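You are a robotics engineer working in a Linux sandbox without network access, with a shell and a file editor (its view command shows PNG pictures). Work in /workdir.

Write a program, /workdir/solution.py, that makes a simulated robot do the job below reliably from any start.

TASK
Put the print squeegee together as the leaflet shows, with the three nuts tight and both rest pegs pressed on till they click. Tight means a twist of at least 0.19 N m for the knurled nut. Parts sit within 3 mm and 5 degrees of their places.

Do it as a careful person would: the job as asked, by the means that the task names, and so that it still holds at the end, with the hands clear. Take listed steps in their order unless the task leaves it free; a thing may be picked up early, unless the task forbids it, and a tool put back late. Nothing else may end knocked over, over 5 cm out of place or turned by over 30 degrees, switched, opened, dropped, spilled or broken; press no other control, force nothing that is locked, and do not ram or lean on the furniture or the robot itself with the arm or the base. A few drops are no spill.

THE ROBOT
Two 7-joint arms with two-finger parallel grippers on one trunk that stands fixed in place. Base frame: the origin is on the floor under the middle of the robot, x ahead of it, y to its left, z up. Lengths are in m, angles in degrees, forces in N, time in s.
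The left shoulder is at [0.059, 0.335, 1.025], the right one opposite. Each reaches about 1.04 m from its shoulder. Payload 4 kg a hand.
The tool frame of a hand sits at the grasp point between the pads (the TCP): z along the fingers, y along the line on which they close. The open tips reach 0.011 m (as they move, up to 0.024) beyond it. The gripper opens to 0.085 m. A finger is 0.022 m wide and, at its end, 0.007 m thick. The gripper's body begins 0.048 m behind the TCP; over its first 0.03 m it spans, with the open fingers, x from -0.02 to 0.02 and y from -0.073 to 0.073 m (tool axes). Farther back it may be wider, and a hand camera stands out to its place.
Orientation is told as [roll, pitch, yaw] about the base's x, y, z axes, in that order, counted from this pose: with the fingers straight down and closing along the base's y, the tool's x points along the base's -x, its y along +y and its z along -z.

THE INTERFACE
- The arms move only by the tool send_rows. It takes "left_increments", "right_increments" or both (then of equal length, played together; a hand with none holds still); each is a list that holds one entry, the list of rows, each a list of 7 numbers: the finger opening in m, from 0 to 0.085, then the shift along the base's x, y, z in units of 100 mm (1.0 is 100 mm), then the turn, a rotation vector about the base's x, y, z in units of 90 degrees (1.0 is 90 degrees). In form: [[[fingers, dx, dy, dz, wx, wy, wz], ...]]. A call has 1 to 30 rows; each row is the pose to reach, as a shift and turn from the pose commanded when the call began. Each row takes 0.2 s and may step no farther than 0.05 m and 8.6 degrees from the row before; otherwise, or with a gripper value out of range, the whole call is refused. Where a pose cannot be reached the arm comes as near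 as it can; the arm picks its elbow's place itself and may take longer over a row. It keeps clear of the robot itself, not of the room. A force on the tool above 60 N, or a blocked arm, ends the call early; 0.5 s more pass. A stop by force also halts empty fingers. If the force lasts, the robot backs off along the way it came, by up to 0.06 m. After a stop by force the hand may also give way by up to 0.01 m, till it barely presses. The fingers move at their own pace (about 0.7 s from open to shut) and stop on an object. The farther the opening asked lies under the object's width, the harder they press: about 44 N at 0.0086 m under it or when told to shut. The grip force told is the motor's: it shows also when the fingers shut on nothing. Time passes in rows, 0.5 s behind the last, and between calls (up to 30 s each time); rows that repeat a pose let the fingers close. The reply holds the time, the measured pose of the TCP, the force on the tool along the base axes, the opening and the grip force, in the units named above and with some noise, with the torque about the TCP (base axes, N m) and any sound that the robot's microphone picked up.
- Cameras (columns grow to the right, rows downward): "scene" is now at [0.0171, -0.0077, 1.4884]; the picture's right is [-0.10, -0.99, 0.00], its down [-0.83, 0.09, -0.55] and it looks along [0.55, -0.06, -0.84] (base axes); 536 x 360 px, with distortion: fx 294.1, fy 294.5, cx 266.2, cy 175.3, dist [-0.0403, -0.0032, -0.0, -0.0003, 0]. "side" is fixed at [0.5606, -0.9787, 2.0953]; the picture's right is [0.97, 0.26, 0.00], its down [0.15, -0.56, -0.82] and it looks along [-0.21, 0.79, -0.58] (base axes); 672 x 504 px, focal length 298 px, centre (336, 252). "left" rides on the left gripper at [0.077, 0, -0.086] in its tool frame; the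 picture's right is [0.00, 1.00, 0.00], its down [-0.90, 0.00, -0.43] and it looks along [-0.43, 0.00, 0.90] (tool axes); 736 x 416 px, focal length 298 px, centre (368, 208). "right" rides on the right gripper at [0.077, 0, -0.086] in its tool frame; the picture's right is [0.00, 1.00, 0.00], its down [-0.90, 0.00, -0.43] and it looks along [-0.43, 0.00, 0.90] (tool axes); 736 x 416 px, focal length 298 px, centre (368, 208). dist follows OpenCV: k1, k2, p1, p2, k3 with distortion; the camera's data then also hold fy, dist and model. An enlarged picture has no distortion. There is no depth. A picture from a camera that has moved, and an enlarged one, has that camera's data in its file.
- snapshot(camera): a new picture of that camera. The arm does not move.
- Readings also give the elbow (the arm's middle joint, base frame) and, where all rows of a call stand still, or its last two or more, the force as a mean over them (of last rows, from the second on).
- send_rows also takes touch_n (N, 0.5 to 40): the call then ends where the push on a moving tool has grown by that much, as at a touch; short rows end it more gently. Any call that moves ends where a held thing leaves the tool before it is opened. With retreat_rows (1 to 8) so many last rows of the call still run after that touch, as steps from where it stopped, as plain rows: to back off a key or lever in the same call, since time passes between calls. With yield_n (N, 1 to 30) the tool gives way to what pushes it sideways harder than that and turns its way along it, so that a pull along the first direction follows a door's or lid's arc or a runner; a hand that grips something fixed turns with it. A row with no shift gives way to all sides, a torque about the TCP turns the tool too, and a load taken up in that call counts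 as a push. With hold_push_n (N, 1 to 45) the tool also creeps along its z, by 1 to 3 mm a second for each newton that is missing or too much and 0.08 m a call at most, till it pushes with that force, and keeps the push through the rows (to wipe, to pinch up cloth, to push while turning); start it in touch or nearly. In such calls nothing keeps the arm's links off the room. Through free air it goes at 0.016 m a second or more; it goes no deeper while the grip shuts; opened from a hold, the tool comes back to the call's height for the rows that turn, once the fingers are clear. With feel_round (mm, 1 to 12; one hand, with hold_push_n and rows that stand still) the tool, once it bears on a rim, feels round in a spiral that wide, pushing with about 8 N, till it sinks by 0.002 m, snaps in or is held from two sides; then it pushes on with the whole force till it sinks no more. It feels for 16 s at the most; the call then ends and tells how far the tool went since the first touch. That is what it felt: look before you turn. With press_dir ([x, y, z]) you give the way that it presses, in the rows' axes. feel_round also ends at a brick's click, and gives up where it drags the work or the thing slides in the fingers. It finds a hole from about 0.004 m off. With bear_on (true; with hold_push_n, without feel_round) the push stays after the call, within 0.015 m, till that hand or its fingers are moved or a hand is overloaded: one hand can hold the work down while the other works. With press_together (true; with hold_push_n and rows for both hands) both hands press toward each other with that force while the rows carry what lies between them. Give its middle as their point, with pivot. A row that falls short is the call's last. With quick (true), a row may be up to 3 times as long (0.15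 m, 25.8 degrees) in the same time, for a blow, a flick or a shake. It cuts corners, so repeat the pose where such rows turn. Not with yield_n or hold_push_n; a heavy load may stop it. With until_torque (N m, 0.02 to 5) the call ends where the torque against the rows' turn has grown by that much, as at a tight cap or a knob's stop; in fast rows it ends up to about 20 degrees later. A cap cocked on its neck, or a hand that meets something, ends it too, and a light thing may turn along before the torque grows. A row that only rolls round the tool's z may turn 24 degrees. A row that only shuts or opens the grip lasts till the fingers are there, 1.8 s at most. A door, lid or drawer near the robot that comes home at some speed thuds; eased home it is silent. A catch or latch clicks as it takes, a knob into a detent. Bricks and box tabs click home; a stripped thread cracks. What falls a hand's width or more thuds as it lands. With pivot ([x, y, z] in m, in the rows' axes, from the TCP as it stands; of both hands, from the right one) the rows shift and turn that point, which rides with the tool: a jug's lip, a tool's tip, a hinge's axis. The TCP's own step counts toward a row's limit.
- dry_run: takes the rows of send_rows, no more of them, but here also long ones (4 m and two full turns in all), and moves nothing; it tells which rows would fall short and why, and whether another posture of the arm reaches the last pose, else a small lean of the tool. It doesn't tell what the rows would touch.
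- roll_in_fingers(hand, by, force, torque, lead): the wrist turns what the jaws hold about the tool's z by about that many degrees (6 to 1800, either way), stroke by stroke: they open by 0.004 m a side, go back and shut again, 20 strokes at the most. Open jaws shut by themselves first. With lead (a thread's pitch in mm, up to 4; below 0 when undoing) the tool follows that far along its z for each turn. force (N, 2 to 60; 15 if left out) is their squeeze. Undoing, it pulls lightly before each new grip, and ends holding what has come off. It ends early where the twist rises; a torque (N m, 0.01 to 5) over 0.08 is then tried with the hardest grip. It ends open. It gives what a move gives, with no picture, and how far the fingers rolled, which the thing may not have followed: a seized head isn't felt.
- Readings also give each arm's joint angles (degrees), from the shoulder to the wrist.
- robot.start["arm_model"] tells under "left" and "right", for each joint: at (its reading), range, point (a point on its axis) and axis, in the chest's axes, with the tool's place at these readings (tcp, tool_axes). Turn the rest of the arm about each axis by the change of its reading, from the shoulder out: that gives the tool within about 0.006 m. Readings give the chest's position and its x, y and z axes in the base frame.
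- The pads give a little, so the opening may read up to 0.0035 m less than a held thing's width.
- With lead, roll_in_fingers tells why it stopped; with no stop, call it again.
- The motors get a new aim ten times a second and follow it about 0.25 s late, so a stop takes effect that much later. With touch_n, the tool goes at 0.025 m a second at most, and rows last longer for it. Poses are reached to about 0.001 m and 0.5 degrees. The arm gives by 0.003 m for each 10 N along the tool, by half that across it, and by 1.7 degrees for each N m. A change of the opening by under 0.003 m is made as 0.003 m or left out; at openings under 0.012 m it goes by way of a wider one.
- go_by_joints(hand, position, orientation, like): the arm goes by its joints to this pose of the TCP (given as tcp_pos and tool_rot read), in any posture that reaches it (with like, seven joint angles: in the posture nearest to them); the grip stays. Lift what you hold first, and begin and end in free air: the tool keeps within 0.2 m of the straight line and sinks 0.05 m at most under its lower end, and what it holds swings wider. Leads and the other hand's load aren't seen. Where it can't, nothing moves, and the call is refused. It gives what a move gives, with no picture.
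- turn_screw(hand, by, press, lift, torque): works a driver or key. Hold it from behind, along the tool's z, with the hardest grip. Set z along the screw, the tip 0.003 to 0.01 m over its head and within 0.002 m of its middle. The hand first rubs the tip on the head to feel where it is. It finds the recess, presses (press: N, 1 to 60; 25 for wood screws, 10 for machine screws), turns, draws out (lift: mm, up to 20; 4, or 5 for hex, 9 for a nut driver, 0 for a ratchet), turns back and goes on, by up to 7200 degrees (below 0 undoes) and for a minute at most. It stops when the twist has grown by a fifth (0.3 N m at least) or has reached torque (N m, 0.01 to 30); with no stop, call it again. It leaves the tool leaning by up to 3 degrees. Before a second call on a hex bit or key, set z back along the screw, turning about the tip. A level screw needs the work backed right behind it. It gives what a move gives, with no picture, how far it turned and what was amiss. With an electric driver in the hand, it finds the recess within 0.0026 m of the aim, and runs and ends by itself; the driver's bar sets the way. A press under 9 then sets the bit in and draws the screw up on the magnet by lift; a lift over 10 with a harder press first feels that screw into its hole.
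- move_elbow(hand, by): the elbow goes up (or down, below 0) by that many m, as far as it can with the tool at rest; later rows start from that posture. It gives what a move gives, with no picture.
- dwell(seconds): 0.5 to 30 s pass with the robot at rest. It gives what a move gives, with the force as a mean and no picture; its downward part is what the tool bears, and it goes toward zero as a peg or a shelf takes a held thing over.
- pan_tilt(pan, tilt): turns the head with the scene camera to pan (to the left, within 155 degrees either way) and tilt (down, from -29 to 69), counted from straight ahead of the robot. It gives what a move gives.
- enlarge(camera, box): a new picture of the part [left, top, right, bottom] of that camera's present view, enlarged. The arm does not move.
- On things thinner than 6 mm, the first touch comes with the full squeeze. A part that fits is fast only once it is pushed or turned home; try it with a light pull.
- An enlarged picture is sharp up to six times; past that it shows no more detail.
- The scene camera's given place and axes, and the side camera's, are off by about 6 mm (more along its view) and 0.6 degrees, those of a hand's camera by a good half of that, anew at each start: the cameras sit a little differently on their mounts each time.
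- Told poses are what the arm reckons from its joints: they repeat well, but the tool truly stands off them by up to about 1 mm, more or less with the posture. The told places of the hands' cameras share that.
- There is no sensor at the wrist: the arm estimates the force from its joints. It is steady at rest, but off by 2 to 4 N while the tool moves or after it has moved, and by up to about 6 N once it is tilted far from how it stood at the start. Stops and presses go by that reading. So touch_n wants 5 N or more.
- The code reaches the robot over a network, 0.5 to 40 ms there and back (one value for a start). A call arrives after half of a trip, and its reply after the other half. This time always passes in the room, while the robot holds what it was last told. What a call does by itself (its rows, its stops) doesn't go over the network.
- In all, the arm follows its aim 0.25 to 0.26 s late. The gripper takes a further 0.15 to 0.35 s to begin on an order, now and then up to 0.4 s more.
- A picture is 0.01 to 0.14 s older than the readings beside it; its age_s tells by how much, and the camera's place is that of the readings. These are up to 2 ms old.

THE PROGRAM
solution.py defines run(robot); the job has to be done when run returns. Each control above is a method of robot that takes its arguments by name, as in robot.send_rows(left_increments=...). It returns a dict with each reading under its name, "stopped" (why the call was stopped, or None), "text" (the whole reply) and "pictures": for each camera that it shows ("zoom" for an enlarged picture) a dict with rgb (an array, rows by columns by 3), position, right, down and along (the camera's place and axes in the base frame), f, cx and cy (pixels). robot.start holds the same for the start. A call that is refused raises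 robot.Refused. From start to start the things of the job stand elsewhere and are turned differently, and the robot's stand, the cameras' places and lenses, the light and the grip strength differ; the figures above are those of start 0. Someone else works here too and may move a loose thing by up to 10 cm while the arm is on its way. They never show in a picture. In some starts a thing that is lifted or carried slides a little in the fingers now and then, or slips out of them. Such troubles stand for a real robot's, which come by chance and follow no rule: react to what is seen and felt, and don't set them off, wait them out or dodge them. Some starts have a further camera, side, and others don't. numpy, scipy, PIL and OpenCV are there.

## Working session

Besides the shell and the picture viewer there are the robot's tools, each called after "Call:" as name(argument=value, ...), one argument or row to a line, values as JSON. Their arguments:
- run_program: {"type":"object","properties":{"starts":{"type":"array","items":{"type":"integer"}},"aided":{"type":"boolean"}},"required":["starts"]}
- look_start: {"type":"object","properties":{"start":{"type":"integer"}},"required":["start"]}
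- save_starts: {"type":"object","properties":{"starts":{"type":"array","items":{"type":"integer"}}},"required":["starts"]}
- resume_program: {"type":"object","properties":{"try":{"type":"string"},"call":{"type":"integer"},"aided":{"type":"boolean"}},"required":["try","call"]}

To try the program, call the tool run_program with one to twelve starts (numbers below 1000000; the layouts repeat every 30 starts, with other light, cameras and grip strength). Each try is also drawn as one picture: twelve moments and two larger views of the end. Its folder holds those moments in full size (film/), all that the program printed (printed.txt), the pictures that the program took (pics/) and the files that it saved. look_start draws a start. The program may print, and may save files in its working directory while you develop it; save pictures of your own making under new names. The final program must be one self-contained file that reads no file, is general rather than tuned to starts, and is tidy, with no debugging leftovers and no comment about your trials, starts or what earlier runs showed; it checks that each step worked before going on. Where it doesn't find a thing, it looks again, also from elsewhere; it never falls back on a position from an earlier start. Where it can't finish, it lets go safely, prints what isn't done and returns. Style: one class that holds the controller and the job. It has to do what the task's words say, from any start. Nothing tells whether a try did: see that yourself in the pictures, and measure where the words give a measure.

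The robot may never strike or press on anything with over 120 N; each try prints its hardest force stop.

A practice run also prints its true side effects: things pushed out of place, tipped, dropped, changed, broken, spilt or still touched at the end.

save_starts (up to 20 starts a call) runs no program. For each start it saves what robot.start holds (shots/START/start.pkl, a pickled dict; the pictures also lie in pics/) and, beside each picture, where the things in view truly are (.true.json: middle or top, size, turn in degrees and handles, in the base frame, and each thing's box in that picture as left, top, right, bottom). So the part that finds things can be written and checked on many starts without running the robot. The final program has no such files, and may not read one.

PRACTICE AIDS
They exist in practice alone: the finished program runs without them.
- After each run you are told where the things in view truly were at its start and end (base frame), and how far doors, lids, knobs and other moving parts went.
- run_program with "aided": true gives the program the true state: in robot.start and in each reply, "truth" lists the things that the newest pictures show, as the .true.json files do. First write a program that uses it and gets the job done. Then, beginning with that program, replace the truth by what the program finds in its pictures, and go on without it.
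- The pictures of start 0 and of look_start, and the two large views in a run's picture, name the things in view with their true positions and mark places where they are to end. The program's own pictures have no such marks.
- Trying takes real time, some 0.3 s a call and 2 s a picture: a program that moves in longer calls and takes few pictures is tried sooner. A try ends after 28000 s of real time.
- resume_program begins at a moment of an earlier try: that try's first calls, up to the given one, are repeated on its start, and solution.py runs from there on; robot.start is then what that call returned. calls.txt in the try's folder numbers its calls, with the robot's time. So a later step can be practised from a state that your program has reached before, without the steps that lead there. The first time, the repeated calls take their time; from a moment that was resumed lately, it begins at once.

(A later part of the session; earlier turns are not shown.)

```bash
cd /workdir && wc -l src/*.py && cat src/0_head.py src/1_motion.py
```

```text
   149 src/0_head.py
   181 src/1_motion.py
   270 src/2_vision.py
   160 src/3_plan.py
   296 src/4_find.py
   285 src/5_handle.py
   229 src/6_round.py
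   182 src/7_fit.py
   120 src/8_job.py
  1872 total
"""Puts the print squeegee together: rubber, clamp bar, three knurled nuts, two rest pegs.

Lengths are in mm and angles in degrees. A pose is a 4 x 4 matrix in the base frame.
The handle, the rubber and the bar have their x along the row of studs or holes, with the
middle one at the origin, and their y toward the handle's tube. Their z counts from the table
(handle) or from the top face (rubber, bar). A nut's or peg's z is its axis, from the open end.
"""
import itertools
from functools import lru_cache, partial
from types import SimpleNamespace

import cv2
import numpy as np
from scipy.optimize import least_squares
from scipy.spatial.transform import Rotation

HANDS = ("left", "right")
SIDE = {"left": 1, "right": -1}
FINGERS_DOWN = np.diag([-1.0, 1.0, -1.0, 1.0])
WIDE_OPEN = 85.0
FINGER_WIDTH = 22.0
UPPER_ARM, FOREARM, WRIST_BEHIND_TCP = 421.0, 314.0, 309.0
WRIST_MIDDLE = 40.0  # what the last joint reads where the wrist's roll counts as zero
PARKED_JOINTS = [-30.0, 16.0, -10.0, 103.0, 3.0, 61.0, 134.0]
EASY_REACH = 707.0  # from the shoulder, on the level, with the fingers straight down

HALF_LENGTH = 125.0
STUDS = (-90.0, 0.0, 90.0)
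PINS = (-45.0, 45.0)
PIN_Y = 38.0
POSTS = {"nut": [(x, 0.0) for x in STUDS], "peg": [(x, PIN_Y) for x in PINS]}
FLANGE_Y, TUBE_Y = (-15.0, 16.0), (16.0, 57.0)
FLANGE_TOP, TUBE_TOP, STUD_TOP, PIN_TOP = 8.0, 24.0, 30.0, 34.0
REST_TOP, CROSS_PIECES = 12.0, ((-66, -54), (54, 66))
BORE_RADIUS = 3.8
PLATES = {
    "rubber": SimpleNamespace(y=(-36.0, 14.0), thick=9.0, hole=3.5, seat=17.0),
    "bar": SimpleNamespace(y=(-14.0, 14.0), thick=7.0, hole=3.3, seat=24.0),
}
# Round parts, as (radius, height) pairs.
SHAPES = {
    "nut": ((7.7, 0.0), (12.1, 4.0), (12.1, 13.6), (11.75, 14.0)),
    "peg": ((8.3, 0.0), (9.0, 0.7), (9.0, 21.0), (6.0, 24.0)),
}
STANDING_GRIP = {"nut": 10.5, "peg": 17.0}  # fingertips below the top
TURNED_GAP = {"nut": 0.5, "peg": 3.0}  # under the fingertips, when a turned part meets the table
PLATE_SPARE, ROUND_SPARE, TIGHT_SPARE = 14.0, 11.0, 6.0  # how much wider than a part the jaws open
TURNING_TILTS = (54, -36)  # of the hand, before and after it turns a part by a right angle
SEATS = {"nut": PLATES["bar"].seat, "peg": TUBE_TOP}
# How far a part that lies on the table may be off along and about its own axes.
FREEDOM = {
    "handle": (8, 8, 1.5, 0.01, 0.1, 4),
    "rubber": (8, 8, 6, 0.5, 2, 4),
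    "bar": (8, 8, 6, 0.5, 2, 4),
    "dropped": (10, 10, 12, 12, 6, 4),
}
# Things that stay where they are, as boxes in their own frames.
FIXTURES = {
    "rest of rubber": [(x, (-41, 19), (0, REST_TOP)) for x in CROSS_PIECES] + [((-54, 54), (-19, -3), (0, 2))],
    "rest of bar": [(x, (-22, 22), (0, REST_TOP)) for x in CROSS_PIECES] + [((-54, 54), (-8, 8), (0, 2))],
    "place for handle": [((-HALF_LENGTH, HALF_LENGTH), (PLATES["rubber"].y[0], TUBE_Y[1]), (-30, -12))],
    "leaflet": [((-216, 216), (-6, 120), (0, 288))],
    "turning hand": [((-r, r), (-r, r), z) for r, z in ((30, (0, 40)), (55, (40, 70)), (75, (70, 100)),
                                                        (102, (100, 200)), (60, (200, 450)))],
}
DRAG = 28.0
LEAFLET_LEAN = 20.0
WORK_AREA = ((180, 1050), (-480, 450))
MAP_CELL = 4.0
PITCH = 1.0
TIGHT_TORQUE = 0.25
ROUND_AREA = {"nut": 490, "peg": 560}  # as the head's camera sees them, in square mm
# Range of hue, and least saturation, against the table's grey.
COLOUR_OF = {"rubber": "green", "bar": "blue", "nut": "brass", "peg": "red"}
COLOURS = {
    "green": (95, 165, 0.14),
    "blue": (200, 250, 0.42),
    "red": (335, 16, 0.42),
    "brass": (28, 64, 0.48),
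}


def frame(position=(0, 0, 0), yaw=0.0, tilt=0.0):
    pose = np.eye(4)
    pose[:3, :3] = Rotation.from_euler("yz", [tilt, yaw], degrees=True).as_matrix()
    pose[:3, 3] = position
    return pose


def stance(position, yaw, tilt=0.0):
    """Pose of a hand whose jaws close level; a positive tilt raises its camera."""
    return frame(position, yaw, tilt) @ FINGERS_DOWN


def nudge(change):
    """Pose from a shift and a rotation vector, six numbers in all."""
    pose = frame(change[:3])
    pose[:3, :3] = Rotation.from_rotvec(change[3:], degrees=True).as_matrix()
    return pose


def difference(start, goal):
    """Shift and rotation vector, in the base's axes, from one pose to another."""
    turn = Rotation.from_matrix(goal[:3, :3] @ start[:3, :3].T)
    return goal[:3, 3] - start[:3, 3], turn.as_rotvec(degrees=True)


def place(pose, points):
    return np.asarray(points, float) @ pose[:3, :3].T + pose[:3, 3]


def raised(pose, height):
    return frame((0, 0, height)) @ pose


def bearing(vector):
    return float(np.degrees(np.arctan2(vector[1], vector[0])))


def heading(pose):
    return bearing((pose[1, 1], -pose[0, 1]))


def lean(pose):
    return float(np.degrees(np.arccos(np.clip(pose[2, 2], -1, 1))))


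def steady(pose):
    """Whether a round part at this pose stands on an end or lies on its side."""
    return abs((lean(pose) + 45) % 90 - 45) < 6


def corners(xs, ys, zs):
    return np.array(list(itertools.product(xs, ys, zs)), float)


def grown(points, margin):
    """Corners of the box round these points, made wider and longer by a margin."""
    return corners(*zip(points.min(0) - (margin, margin, 0), points.max(0) + (margin, margin, 0)))


def kind_of(name):
    return name.split()[0]


FOOTPRINT = corners((-HALF_LENGTH, HALF_LENGTH), (PLATES["rubber"].y[0], TUBE_Y[1]), (0, TUBE_TOP))
inverse, norm = np.linalg.inv, np.linalg.norm


class SqueegeeJob:
    def __init__(self, robot):
        self.robot = robot
        self.now = dict(robot.start)
        self.jaws = {hand: WIDE_OPEN for hand in HANDS}
        self.lens = dict(robot.start["pictures"])
        self.mount = {hand: inverse(self.pose(hand)) @ self.told_camera(self.lens[hand]) for hand in HANDS}
        self.mount_error = {camera: np.eye(4) for camera in self.lens}
        self.shoulder = {
            hand: 1000 * (np.array(robot.start["arm_model"][hand]["point"][1]) @ np.array(robot.start["chest axes"])
                          + robot.start["chest position"])
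            for hand in HANDS
        }
        self.held = {hand: None for hand in HANDS}
        self.table = self.table_top = self.bare = self.clutter = None
        self.parts = {}
        self.calibrated = set()
        self.drags = 0
        self.decoys = []
        self.unreached = []
        self.handled = set()
        self.fitted = set()
        self.done = set()

    # ---------------------------------------------------------------- moving

    @staticmethod
    def require(condition, trouble):
        if not condition:
            raise RuntimeError(trouble)

    def ask(self, control, **arguments):
        reply = getattr(self.robot, control)(**arguments)
        self.now.update(reply)
        return reply

    def pose(self, hand):
        pose = frame(1000 * np.array(self.now[hand + "_tcp_pos"]))
        pose[:3, :3] = Rotation.from_euler("xyz", self.now[hand + "_tool_rot"], degrees=True).as_matrix()
        return pose @ FINGERS_DOWN

    def opening(self, hand):
        return 1000 * self.now[hand + "_gripper_width"]

    def rows(self, hand, steps):
        """Rows for a list of (shift, rotation vector) steps."""
        return {hand + "_increments": [[
            [self.jaws[hand] / 1000, *(float(v) / 100 for v in shift), *(float(v) / 90 for v in turn)]
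            for shift, turn in steps
        ]]}

    def send(self, hand, steps, **options):
        return self.ask("send_rows", **self.rows(hand, steps), **options)

    def arm_joints(self, hand, pose):
        """Shoulder, elbow and wrist for a pose of the hand, with the elbow up and out."""
        shoulder, wrist = self.shoulder[hand], pose[:3, 3] - WRIST_BEHIND_TCP * pose[:3, 2]
        stretch = norm(wrist - shoulder)
        ahead = (wrist - shoulder) / stretch
        left = np.array([-ahead[1], ahead[0], 0]) / norm(ahead[:2])
        along = (UPPER_ARM ** 2 - FOREARM ** 2 + stretch ** 2) / (2 * stretch)
        aside = np.sqrt(max(UPPER_ARM ** 2 - along ** 2, 0))
        elbow = shoulder + along * ahead + aside * (0.6 * np.cross(ahead, left) + 0.8 * SIDE[hand] * left)
        return shoulder, elbow, wrist

    def arm_shape(self, hand, pose):
        """The arm's stretch from shoulder to wrist, and the wrist's bend and roll."""
        shoulder, elbow, wrist = self.arm_joints(hand, pose)
        x, y, z = (wrist - elbow) @ pose[:3, :3] / norm(wrist - elbow)
        return norm(wrist - shoulder), np.degrees(np.arccos(z)), np.degrees(np.arctan2(y, x))

    def strain(self, hand, pose):
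        """Above zero where the pose is out of the arm's comfortable reach; in mm or degrees."""
        stretch, bend, roll = self.arm_shape(hand, pose)
        height = (pose[2, 3] - WRIST_BEHIND_TCP * pose[2, 2] - self.shoulder[hand][2]) / stretch
        spread = min((UPPER_ARM ** 2 + stretch ** 2 - FOREARM ** 2) / (2 * UPPER_ARM * stretch), 1)
        steepness = np.degrees(np.arcsin(height) + np.arccos(spread))
        gaps = [difference(pose, missed) for other, missed in self.unreached if other == hand]
        misses = sum(norm(shift) < 45 and norm(turn) < 20 for shift, turn in gaps)
        limits = (stretch - 712, 285 - stretch, bend - 110, 20 - bend, abs(roll) - 168, steepness - 82)
        return max(limits) + 15 * misses ** 2

    def roll_needed(self, hand, goal):
        """By how much the wrist has to roll, between its stops, to get to this pose."""
        now = self.arm_shape(hand, self.pose(hand))[2]
        told = SIDE[hand] * (WRIST_MIDDLE - self.now[hand + "_joint angles"][6])
        return self.arm_shape(hand, goal)[2] - now - 360 * round((told - now) / 360)

    @staticmethod
    def line(start, goal, pace, roll=0.0, turn_pace=7.5):
        """Evenly spaced poses up to the goal, turning the way round that comes nearest to this roll."""
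        yaw = (heading(goal) - heading(start) - roll + 180) % 360 - 180 + roll
        shift = goal[:3, 3] - start[:3, 3]
        rest = difference(start, frame(yaw=-yaw) @ goal)[1]
        count = max(1, int(np.ceil(max(norm(shift) / pace, np.hypot(yaw, norm(rest) * 1.1) / turn_pace))))
        poses = []
        for share in np.arange(1, count + 1) / count:
            pose = frame(yaw=share * yaw) @ nudge(np.r_[0, 0, 0, share * rest]) @ start
            pose[:3, 3] = start[:3, 3] + share * shift
            poses.append(pose)
        return poses

    def follow(self, hand, poses):
        """Plays the poses one to a row, as long as the hand keeps up. Tells whether it got near the last."""
        for first in range(0, len(poses), 20):
            before, some = poses[first - 1] if first else self.pose(hand), poses[first:first + 20]
            steps = [difference(before, pose) for pose in some]
            if first + 20 >= len(poses):
                steps.append(steps[-1])
            stopped = self.send(hand, steps)["stopped"]
            self.require(not stopped, f"the {hand} arm was stopped on its way: {stopped}")
            if not self.is_at(hand, some[-1], 4):
                return False
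        return True

    def is_at(self, hand, pose, slack=1):
        shift, turn = difference(self.pose(hand), pose)
        return norm(shift) < 3 * slack and norm(turn) < 1.5 * slack

    def move(self, hand, goal, pace=30.0):
        return self.follow(hand, self.line(self.pose(hand), goal, pace, self.roll_needed(hand, goal)))

    def give_up_on(self, hand, pose, trouble):
        """Marks a pose of the hand as one to be avoided."""
        self.note("SHORT", p6(pose @ FINGERS_DOWN), np.array(self.arm_shape(hand, pose)), self.now[hand + "_joint angles"], p6(self.pose(hand) @ FINGERS_DOWN))
        self.unreached.append((hand, pose))
        raise RuntimeError(trouble)

    def settle(self, hand, goal):
        """Brings the hand as near to the goal as the arm's steps of 1 mm and 0.5 degrees allow."""
        for _ in range(4):
            shift, turn = difference(self.pose(hand), goal)
            if norm(shift) > 30 or norm(turn) > 7:
                self.move(hand, goal)
                continue
            shift = np.where(np.abs(shift) > 0.55, np.round(shift), 0)
            turn = np.where(np.abs(turn) > 0.3, np.round(2 * turn) / 2, 0)
            if not shift.any() and not turn.any():
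                break
            count = int(norm(shift) // 8) + 1
            self.send(hand, [(shift * min(i / count, 1), turn * min(i / count, 1)) for i in range(1, count + 2)])
        if not self.is_at(hand, goal):
            self.give_up_on(hand, goal, f"the {hand} arm does not reach its aim")

    def lift(self, hand, height, pace=12.0, **options):
        """Goes straight up, or down if the height is below zero."""
        count = int(np.clip(np.ceil(abs(height) / pace), 1, 29))
        steps = [((0, 0, height * min(i / count, 1)), (0, 0, 0)) for i in range(1, count + 2)]
        return self.send(hand, steps, **options)

    def lower_to(self, hand, height, force=8.0, pace=2.0):
        """Sinks till the TCP is at that height or something stops it. Returns the height it is short by.

        The joints' friction can pass for a touch, so a stop counts only once a firmer try gets no farther.
        """
        for extra in (0, 3, 6, 9, 12):
            before = self.pose(hand)[2, 3]
            stopped = self.lift(hand, height - before, pace, touch_n=force + extra)["stopped"]
            now = self.pose(hand)[2, 3]
            if stopped: self.note("   touch", now - height, before - now, self.now[hand + "_ft_force"], [(k, self.now[k]) for k in self.now if "sound" in k or "hear" in k])
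            if not stopped or now < height + 0.5 or (extra and before - now < 0.8):
                break
        return now - height

    def unwind(self, hand):
        """Rolls the wrist back from near its stop."""
        angle = self.now[hand + "_joint angles"][6]
        if abs(angle) > 110:
            by = SIDE[hand] * (angle - np.sign(angle) * 60)
            self.send(hand, [((0, 0, 0), (0, 0, by * min(i / 8, 1))) for i in range(1, 10)])

    def set_jaws(self, hand, opening):
        self.jaws[hand] = float(np.clip(opening, 0, WIDE_OPEN))
        self.send(hand, [((0, 0, 0), (0, 0, 0))] * 2)
        return self.opening(hand)

    @staticmethod
    def tip_reach(opening):
        """How far the fingertips stand beyond the TCP at this opening."""
        return np.sqrt(57.5 ** 2 - (opening / 2 - 5.5) ** 2) - 33.1
```

```bash
cd /workdir && cat src/2_vision.py src/3_plan.py
```

```text
    # ---------------------------------------------------------------- pictures

    @staticmethod
    def told_camera(picture):
        pose = frame(1000 * np.array(picture["position"]))
        pose[:3, :3] = Rotation.from_matrix(np.c_[picture["right"], picture["down"], picture["along"]]).as_matrix()
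        return pose

    def make_view(self, picture, camera):
        told = self.pose(camera) @ self.mount[camera] if camera in HANDS else self.told_camera(picture)
        return SimpleNamespace(
            source=camera,
            rgb=cv2.GaussianBlur(picture["rgb"].astype(np.float32), (0, 0), 0.7),
            told=told,
            camera=told @ self.mount_error[camera],
            f=picture["f"],
            centre=np.array([picture["cx"], picture["cy"]]) - 0.5,
            hidden=np.zeros(picture["rgb"].shape[:2], np.uint8),
        )

    def expected_view(self, camera, pose):
        """The whole view, without a picture, of a camera whose carrier is at this pose."""
        lens = self.lens[camera]
        return SimpleNamespace(camera=pose @ self.mount[camera] @ self.mount_error[camera], f=lens["f"],
                               centre=np.array([lens["cx"], lens["cy"]]) - 0.5,
                               hidden=np.zeros(lens["rgb"].shape[:2], np.uint8))

    def hide(self, view, pose, boxes):
        """Marks what these convex bodies, given by their corners, cover in the picture."""
        for box in boxes:
            pixels = np.clip(self.project(view, place(pose, box)), -2e4, 2e4)
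            cv2.fillConvexPoly(view.hidden, cv2.convexHull(pixels.astype(np.int32)), 1)

    def look(self, camera, points=None):
        """A picture taken at rest and enlarged round the given points."""
        self.ask("dwell", seconds=0.5)
        whole = self.expected_view(camera, self.pose(camera) if camera in HANDS else np.eye(4))
        size = np.array(whole.hidden.shape[::-1])
        pixels = np.clip(self.project(whole, points), 0, size) if points is not None else np.outer((0, 1), size)
        half = size / 2 * max(np.max(np.ptp(pixels, axis=0) / size), 1 / 6)
        middle = np.clip((pixels.min(0) + pixels.max(0)) / 2, half, size - half)
        box = [int(round(v)) for v in (*(middle - half), *(middle + half))]
        view = self.make_view(self.ask("enlarge", camera=camera, box=box)["pictures"]["zoom"], camera)
        if camera in HANDS:
            self.hide(view, self.pose(camera), self.finger_boxes(self.opening(camera)))
        return view

    @staticmethod
    def project(view, points):
        local = (np.asarray(points, float) - view.camera[:3, 3]) @ view.camera[:3, :3]
        return local[..., :2] / np.maximum(local[..., 2:], 1.0) * view.f + view.centre

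    @staticmethod
    def on_level(view, pixels, height):
        """Where the rays through these pixels meet a level plane."""
        pixels = np.asarray(pixels, float)
        rays = np.concatenate([(pixels - view.centre) / view.f, np.ones_like(pixels[..., :1])], -1)
        rays = rays @ view.camera[:3, :3].T
        eye = view.camera[:3, 3]
        return eye + rays * (height - eye[2]) / np.minimum(rays[..., 2:], -1e-3)

    @staticmethod
    def sample(image, pixels):
        grid = pixels.reshape(-1, pixels.shape[-2], 2).astype(np.float32)
        values = cv2.remap(image, grid, None, cv2.INTER_LINEAR, borderMode=cv2.BORDER_REPLICATE)
        return values.reshape(*pixels.shape[:-1], *image.shape[2:])

    def in_sight(self, view, pixels):
        inside = np.all((pixels > 2) & (pixels < np.array(view.hidden.shape[::-1]) - 3), axis=-1)
        return inside & (self.sample(view.hidden, pixels) == 0)

    # ---------------------------------------------------------------- outlines of the parts

    @staticmethod
    def edge(start, end, spacing):
        """Points along a straight edge, each with its direction: rows of six numbers."""
        start, end = np.array(start, float), np.array(end, float)
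        count = max(1, round(norm(end - start) / spacing))
        points = start + np.outer((np.arange(count) + 0.5) / count, end - start)
        return np.c_[points, np.tile((end - start) / norm(end - start), (count, 1))]

    @staticmethod
    def ring(centre, radius, count):
        angles = np.linspace(0, 2 * np.pi, count, endpoint=False)
        cos, sin = np.cos(angles), np.sin(angles)
        return np.c_[centre + radius * np.c_[cos, sin, 0 * cos], -sin, cos, 0 * cos]

    def turned(self, shape, foot=(0, 0, 0)):
        """Points on a round body."""
        return np.vstack([self.ring(np.add(foot, (0, 0, z)), radius, 48)[:, :3] for radius, z in shape])

    @staticmethod
    def silhouette(points, eye, spacing):
        """The outline of a convex body as the eye sees it."""
        ahead = points.mean(0) - eye
        axes = np.linalg.svd(ahead[None])[2][1:]
        flat = (points - eye) @ axes.T / ((points - eye) @ ahead)[:, None] * (ahead @ ahead)
        order = cv2.convexHull(flat.astype(np.float32), returnPoints=False).ravel()
        order = np.r_[order, order[0]]
        along = np.r_[0, np.cumsum(norm(np.diff(flat[order], axis=0), axis=1))]
        stops = np.arange(spacing / 2, along[-1], spacing)
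        behind, before = (np.stack([np.interp((stops + step) % along[-1], along, column)
                                    for column in points[order].T], 1) for step in (-0.25, 0.25))
        return np.c_[(before + behind) / 2, (before - behind) / norm(before - behind, axis=1, keepdims=True)]

    def plate_outline(self, name):
        near, far = PLATES[name].y
        pieces = [self.ring((x, 0, 0), PLATES[name].hole, 24) for x in STUDS]
        pieces += [self.edge((-HALF_LENGTH, y, 0), (HALF_LENGTH, y, 0), 6) for y in (near, far)]
        pieces += [self.edge((x, near + 2, 0), (x, far - 2, 0), 3) for x in (-HALF_LENGTH, HALF_LENGTH)]
        return lambda eye: np.vstack(pieces)

    def post_outline(self, x, y, foot, top, eye, spacing=0.8):
        shape = ((2.9, foot), (2.9, top - 1.3), (1.8, top))
        return self.silhouette(self.turned(shape, (x, y, 0)), eye, spacing)

    def handle_outline(self, eye):
        """Edges of the handle that are in sight with the parts fitted so far."""
        covered = max([FLANGE_TOP] + [PLATES[name].seat for name in PLATES if name in self.fitted])
        pieces = [self.post_outline(x, PIN_Y, TUBE_TOP, PIN_TOP, eye) for x in PINS if ("peg", x) not in self.fitted]
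        pieces += [self.edge((x, TUBE_Y[0] + 2, TUBE_TOP), (x, TUBE_Y[1] - 3, TUBE_TOP), 3)
                   for x in (-HALF_LENGTH - 0.4, HALF_LENGTH + 0.4)]
        low = [self.post_outline(x, 0, covered, STUD_TOP, eye) for x in STUDS if ("nut", x) not in self.fitted]
        for kind, x in sorted(self.done - set(PLATES)):
            foot = (x, 0 if kind == "nut" else PIN_Y, SEATS[kind])
            pieces.append(self.silhouette(self.turned(SHAPES[kind], foot), eye, 2.5))
        if "bar" in self.fitted:
            pieces += [self.edge((-HALF_LENGTH, y, covered), (HALF_LENGTH, y, covered), 12) for y in PLATES["bar"].y]
        if covered == FLANGE_TOP:
            end, front = HALF_LENGTH - 0.4, FLANGE_Y[0] + 0.5
            low.append(self.edge((-end, front, covered), (end, front, covered), 6))
            low += [self.edge((x, front, covered), (x, FLANGE_Y[1], covered), 3) for x in (-end, end)]
        for piece in low:
            share = np.clip((TUBE_TOP - piece[:, 2]) / (eye[2] - piece[:, 2]), 0, 1)
            pieces.append(piece[piece[:, 1] + share * (eye[1] - piece[:, 1]) < TUBE_Y[0] - 1])
        return np.vstack(pieces)

    def round_outline(self, kind):
        body = self.turned(SHAPES[kind])
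        foot, top = SHAPES[kind][0], SHAPES[kind][-1]

        def outline(eye):
            rim, aside = self.silhouette(body, eye, 1.0), norm(eye[:2])
            if kind == "nut" and eye[2] - top[1] > aside / 2:
                face = [self.ring((0, 0, top[1]), top[0], 77), self.ring((0, 0, top[1]), BORE_RADIUS, 40)]
                return np.vstack([rim[rim[:, 2] < top[1] - 0.5][::3]] + face)
            if -eye[2] > aside:
                return np.vstack([rim, self.ring((0, 0, 0), foot[0], 50), self.ring((0, 0, 0), BORE_RADIUS, 30)])
            return rim

        return outline

    def outline_of(self, name):
        kind = kind_of(name)
        if kind == "handle":
            return self.handle_outline
        return self.plate_outline(kind) if kind in PLATES else self.round_outline(kind)

    # ---------------------------------------------------------------- fitting outlines to pictures

    def find_edges(self, view, outline, pose, reach):
        """For each visible point of the outline: its normal, and how far off the picture's edge lies along it."""
        eye = place(inverse(pose), view.camera[:3, 3])
        samples = outline(eye)
        points, tangents = samples[:, :3], samples[:, 3:]
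        normals = np.cross(points - eye, tangents)
        normals /= norm(normals, axis=1, keepdims=True)
        pixel = np.median(place(inverse(view.camera) @ pose, points)[:, 2]) / view.f
        step = max(pixel / 2, 0.06)
        count = int(max(reach, 1.5 * pixel) / step) + 2
        offsets = step * np.arange(-count, count + 1)
        lines = points[:, None] + offsets[:, None] * normals[:, None]
        profile = sum(self.sample(view.rgb, self.project(view, place(pose, lines + side * tangents[:, None])))
                      for side in (-0.3, 0, 0.3)) / 3
        slope = norm(profile[:, 2:] - profile[:, :-2], axis=2) * max(pixel, 0.2) / (2 * step)
        peaks = (slope[:, 1:-1] >= slope[:, 2:]) & (slope[:, 1:-1] > slope[:, :-2])
        merit = peaks * slope[:, 1:-1] * np.exp(-(offsets[2:-2] / offsets[-1]) ** 2)
        best, rows = merit.argmax(1) + 1, np.arange(len(points))
        left, top, right = (slope[rows, best + i] for i in (-1, 0, 1))
        gaps = offsets[best + 1] + step * np.clip((right - left) / (2 * (2 * top - left - right) + 1e-6), -1, 1)
        weights = np.clip((merit.max(1) - 3) / 12, 0, 1)
        seen = self.in_sight(view, self.project(view, place(pose, lines[:, [0, count, -1]]))).all(1)
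        return points[seen], normals[seen], gaps[seen], weights[seen], np.full(seen.sum(), max(pixel, 0.35))

    def fit(self, views, outline, pose, freedom, reaches=(2.5, 1.5, 1.0, 0.7, 0.7)):
        """Lays the outline on the pictures' edges. Freedom: how far the pose may be off along and about its axes.

        Returns the pose and the share of the outline that lies on an edge.
        """
        total = np.zeros(6)
        prior = np.diag(1 / np.maximum(freedom, 1e-3) ** 2)
        for reach in reaches:
            found = [self.find_edges(view, outline, pose @ nudge(total), reach) for view in views]
            points, normals, gaps, weights, slack = (np.concatenate(column) for column in zip(*found))
            if len(points) < 20:
                return pose, 0.0
            slopes = np.c_[normals, np.radians(np.cross(points, normals))]
            change = np.zeros(6)
            for _ in range(5):
                trust = weights / (1 + ((gaps - slopes @ change) / np.maximum(reach / 3, slack / 2)) ** 2) ** 2
                weighted = slopes.T * trust / 0.6 ** 2
                change = np.linalg.solve(weighted @ slopes + prior, weighted @ gaps - prior @ total)
            total += change
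        return pose @ nudge(total), float(np.mean(weights * (np.abs(gaps - slopes @ change) < slack + 0.25)))

    def search(self, view, outline, pose, span, turn, step=1.0):
        """The level shift and turn of the pose, within these limits, that best lays the outline on edges."""
        samples = outline(place(inverse(pose), view.camera[:3, 3]))
        samples = samples[::len(samples) // 250 + 1]
        points, tangents = place(pose, samples[:, :3]), samples[:, 3:] @ pose[:3, :3].T
        along = self.project(view, points + 0.1 * tangents) - self.project(view, points)
        down, right = (along / norm(along, axis=1, keepdims=True) * (-1, 1)).T
        blur = max(0.5, 0.5 * step * view.f / place(inverse(view.camera), pose[:3, 3])[2])
        image = cv2.GaussianBlur(view.rgb, (0, 0), blur)
        dx, dy = (cv2.Sobel(image, cv2.CV_32F, *order) * max(blur, 1) / 8 for order in ((1, 0), (0, 1)))
        tensor = np.dstack([(dx * dx).sum(2), (dx * dy).sum(2), (dy * dy).sum(2)]) * (view.hidden == 0)[..., None]
        tensor[[0, -1]] = tensor[:, [0, -1]] = 0
        across = np.stack([right ** 2, 2 * right * down, down ** 2], 1)
        lengthwise = np.stack([down ** 2, -2 * right * down, right ** 2], 1)
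        grid = np.arange(-span, span + step / 2, step)
        shifts = corners(grid, grid, [0])
        size = np.max(norm(points - points.mean(0), axis=1))
        best = (-np.inf, pose)
        for yaw in np.linspace(-turn, turn, 2 * int(np.radians(turn) * size / step) + 1):
            spin = frame(pose[:3, 3], yaw) @ frame(-pose[:3, 3])
            values = self.sample(tensor, self.project(view, place(spin, points) + shifts[:, None]))
            strength = [np.sqrt(np.abs((values * weights).sum(2))) for weights in (across, lengthwise)]
            scores = np.tanh(np.maximum(strength[0] - strength[1], 0) / 15).mean(1)
            if scores.max() > best[0]:
                best = (scores.max(), frame(shifts[scores.argmax()]) @ spin @ pose)
        return best[1]

    # ---------------------------------------------------------------- colours

    @staticmethod
    def balanced(rgb):
        """The picture scaled so that its commonest grey, the table's, reads 1."""
        pixels = rgb[::4, ::4].reshape(-1, 3)
        top = pixels.max(1)
        grey = pixels[(top > 60) & (top < 250) & (pixels.min(1) > 0.68 * top)]
        return rgb / (np.median(grey, axis=0) if len(grey) > 50 else np.float32(170))

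    def colour_mask(self, rgb, colour):
        low, high, least = COLOURS[colour]
        hue, saturation, value = cv2.split(cv2.cvtColor(self.balanced(rgb), cv2.COLOR_RGB2HSV))
        return ((hue - low) % 360 <= (high - low) % 360) & (saturation > least) & (saturation * value > 0.11)

    def coverage(self, view, mask, kind, pose):
        """The share of a part's outline that the mask fills, plus the share of the mask that it takes."""
        body = self.plate_box(kind) if kind in PLATES else self.turned(SHAPES[kind])
        hull = cv2.convexHull(self.project(view, place(pose, body)).astype(np.int32))
        drawn = cv2.fillConvexPoly(np.zeros_like(mask), hull, 1)
        both = np.count_nonzero(drawn & mask)
        return both / max(np.count_nonzero(drawn), 1) + both / max(np.count_nonzero(mask), 1)

    def patches(self, view, colour, height):
        """Patches of a colour, measured on the level plane at that height."""
        mask = (self.colour_mask(view.rgb, colour) & (view.hidden == 0)).astype(np.uint8)
        found = []
        for contour in cv2.findContours(mask, cv2.RETR_EXTERNAL, cv2.CHAIN_APPROX_NONE)[0]:
            if cv2.contourArea(contour) < 12:
                continue
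            rim = self.on_level(view, contour[:, 0], height)[:, :2].astype(np.float32)
            middle, (length, width), yaw = cv2.minAreaRect(rim)
            if width > length:
                length, width, yaw = width, length, yaw + 90
            found.append(SimpleNamespace(middle=np.array([*middle, height]), length=length, width=width, yaw=yaw,
                                         area=cv2.contourArea(rim), contour=contour))
        return found

    # ---------------------------------------------------------------- room for the hands

    def finger_boxes(self, opening):
        """Corners of the fingers' links and of the palm, in the tool frame."""
        tip, inner = self.tip_reach(opening), opening / 2
        boxes = [corners((-20, 20), (-40, 40), (-100, -48))]
        for side in (-1, 1):
            boxes.append(corners((-11.5, 11.5), (side * inner, side * (inner + 7.5)), (tip - 40, tip)))
            knuckle = corners((-14, 14), (side * inner, side * (inner + 31)), (tip - 56, tip - 39))
            link = corners((-20, 20), (side * 12, side * 68), (-63 - opening / 3, 0))
            link[1::2] = knuckle[::2]
            boxes += [knuckle, link]
        return boxes

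    @staticmethod
    def skin(box, spacing):
        """Points over the faces of a body with eight corners."""
        counts = [int(norm(box[step] - box[0]) / spacing) + 2 for step in (4, 2, 1)]
        shares = corners(*(np.linspace(0, 1, count) for count in counts))
        shares = shares[((shares == 0) | (shares == 1)).any(1)]
        return np.prod(1 - np.abs(shares[:, None] - corners((0, 1), (0, 1), (0, 1))), axis=2) @ box

    @lru_cache(maxsize=64)
    def hand_points(self, opening):
        """Points over the whole hand, with its camera and the wrist, in the tool frame."""
        boxes = self.finger_boxes(opening) + [
            corners((64, 100), (-14, 14), (-118, -83)),
            corners((35, 80), (-48, 48), (-172, -134)),
            corners((-56, -35), (-20, 20), (-123, -84)),
        ]
        wrist = [self.ring((0, 0, z), 39 if z > -160 else 48, 14)[:, :3] for z in range(-100, -360, -28)]
        return np.vstack([self.skin(box, 6 if box[:, 2].max() > 0 else 16) for box in boxes] + wrist)

    @staticmethod
    def plate_box(name):
        return corners((-HALF_LENGTH, HALF_LENGTH), PLATES[name].y, (-PLATES[name].thick, 0))

    def handle_boxes(self):
        """The handle with all that has been fitted to it, in the handle's frame."""
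        ends = (-HALF_LENGTH, HALF_LENGTH)
        boxes = [corners(ends, FLANGE_Y, (0, FLANGE_TOP)), corners(ends, TUBE_Y, (0, TUBE_TOP))]
        boxes += [self.plate_box(name) + (0, 0, PLATES[name].seat) for name in PLATES if name in self.fitted]
        for kind, x, y, top in [("nut", x, 0, STUD_TOP) for x in STUDS] + [("peg", x, PIN_Y, PIN_TOP) for x in PINS]:
            radius = 3
            if (kind, x) in self.fitted:
                radius, top = SHAPES[kind][1][0], SEATS[kind] + SHAPES[kind][-1][1]
            boxes.append(corners((x - radius, x + radius), (y - radius, y + radius), (0, top)))
        return boxes

    def part_boxes(self, name):
        kind = kind_of(name)
        if kind == "handle":
            return self.handle_boxes()
        if kind in PLATES:
            return [self.plate_box(kind)]
        if kind in SHAPES:
            radius, height = SHAPES[kind][1][0], SHAPES[kind][-1][1]
            return [corners((-radius, radius), (-radius, radius), (0, height))]
        return [corners(*box) for box in FIXTURES[name]]

    def extent(self, name, margin):
        """Corners of a box round a part, in its own frame."""
        return grown(np.vstack(self.part_boxes(name)), margin)

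    @staticmethod
    def as_obstacles(pose, boxes):
        """Each box of a thing at this pose, as the way into the box's frame and its half sizes."""
        return [(inverse(pose @ frame(box.mean(0))), np.ptp(box, axis=0) / 2) for box in boxes]

    def obstacles(self, without=()):
        carried = [held.name for held in self.held.values() if held]
        return [obstacle for name, pose in self.parts.items() if name not in without and name not in carried
                for obstacle in self.as_obstacles(pose, self.part_boxes(name))]

    @staticmethod
    def clearance(points, obstacles):
        """The least distance from the points to the obstacles; below zero inside one."""
        least = 100.0
        for into, half in obstacles:
            beyond = np.abs(place(into, points)) - half
            inside = beyond.max(1).min()
            if inside < least:
                least = min(least, inside if inside < 0 else norm(np.maximum(beyond, 0), axis=1).min())
        return least

    def loaded_hand(self, hand):
        """Points over the hand as it is now and over what it holds, in the tool frame."""
        points = [self.hand_points(max(self.opening(hand), self.jaws[hand]))]
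        if self.held[hand]:
            points += [place(self.held[hand].pose, self.skin(box, 12)) for box in self.part_boxes(self.held[hand].name)]
        return np.vstack(points)

    def route(self, hand, goal):
        """Poses that take the hand to the goal over the things on the table, by the lowest way that is clear."""
        start, points, obstacles = self.pose(hand), self.loaded_hand(hand), self.obstacles()
        pace = 25.0 if self.held[hand] else 40.0
        lowest = [place(pose, points)[:, 2].min() - self.table for pose in (start, goal)]
        back = np.r_[self.shoulder[hand][:2] - (start[:2, 3] + goal[:2, 3]) / 2, 0]
        routes = []
        for height, retreat in ((0, 0), (45, 0), (60, 0), (100, 0), (60, 70), (120, 70), (140, 150), (250, 200)):
            high = [raised(pose, max(0, height - low)) for pose, low in zip((start, goal), lowest)]
            over = self.line(*high, pace, self.roll_needed(hand, goal))
            for share, pose in zip(np.linspace(0, 1, len(over) + 1)[1:], over):
                pose[:3, 3] += back / norm(back) * retreat * np.sin(np.pi * share)
            room = min(self.clearance(place(pose, points), obstacles) for pose in high + over)
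            ends = min(self.clearance(place(pose, points), obstacles) for pose in (start, goal))
            floor = min(place(pose, points)[:, 2].min() for pose in high + over) - self.table
            strain = max(max(self.arm_shape(hand, pose)[0] for pose in over) - 725, 0)
            routes.append((min(room, floor, 14, ends + 10) - strain / 3 - len(routes) / 10, high, over))
            if min(room, floor) >= 14 and not strain:
                break
        _, high, over = max(routes, key=lambda route: route[0])
        poses = [start]
        for pose in [high[0]] + over + [goal]:
            if norm(pose - poses[-1]) > 1e-6:
                poses += self.line(poses[-1], pose, pace * 1.2, turn_pace=8.2)
        return poses[1:] or [goal]

    def travel(self, hand, goal):
        if not any(self.follow(hand, self.route(hand, goal)) for _ in range(2)):
            self.give_up_on(hand, goal, f"the {hand} arm does not get to its aim")

    def park(self, hand):
        """Takes the hand back beside the trunk, out of the other's way and of the head camera's sight."""
        home = stance((410, 500 * SIDE[hand], self.shoulder[hand][2] - 55), 70 * SIDE[hand])
        if self.is_at(hand, home, 4):
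            return
        if self.table is None or not self.follow(hand, self.route(hand, home)):
            self.lift(hand, max(0, home[2, 3] - self.pose(hand)[2, 3]), 30)
            self.move(hand, home, 40)
        twisted = np.abs(np.subtract(self.now[hand + "_joint angles"], PARKED_JOINTS)).max() > 75
        if twisted or not self.is_at(hand, home, 4):
            self.note("UNFLIP", self.now[hand + "_joint angles"], p6(self.pose(hand) @ FINGERS_DOWN))
            self.attempt(partial(self.ask, "go_by_joints", hand=hand, position=(home[:3, 3] / 1000).tolist(),
                                 orientation=[0, 0, heading(home)], like=PARKED_JOINTS))

    def use(self, hand):
        for other in HANDS:
            if other != hand:
                self.park(other)

    def viewpoint(self, hand, near, points, heights):
        """A clear pose, turned like the given one and close above it, from which the camera sees most of the points."""
        body, obstacles = self.loaded_hand(hand), self.obstacles()
        blinds = self.finger_boxes(self.jaws[hand] if not self.held[hand] else self.opening(hand))
        if self.held[hand]:
            blinds += [place(self.held[hand].pose, box) for box in self.part_boxes(self.held[hand].name)]
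        view = self.expected_view(hand, np.eye(4))
        self.hide(view, np.eye(4), blinds)
        options = []
        for x, y, z in corners((0, -25, -50, -80, 30), (0, -35, 35, -65, 65), heights):
            pose = frame(place(frame(yaw=heading(near)), (x, y, z))) @ near
            seen = self.in_sight(view, self.project(view, place(inverse(pose), points))).mean()
            options.append((100 * seen - norm((x, y, z)) / 10 - max(self.strain(hand, pose), 0), pose))
        options.sort(key=lambda option: -option[0])
        for _, pose in options:
            if self.clearance(place(pose, body), obstacles) > 10:
                return pose
        return raised(near, max(heights))
```

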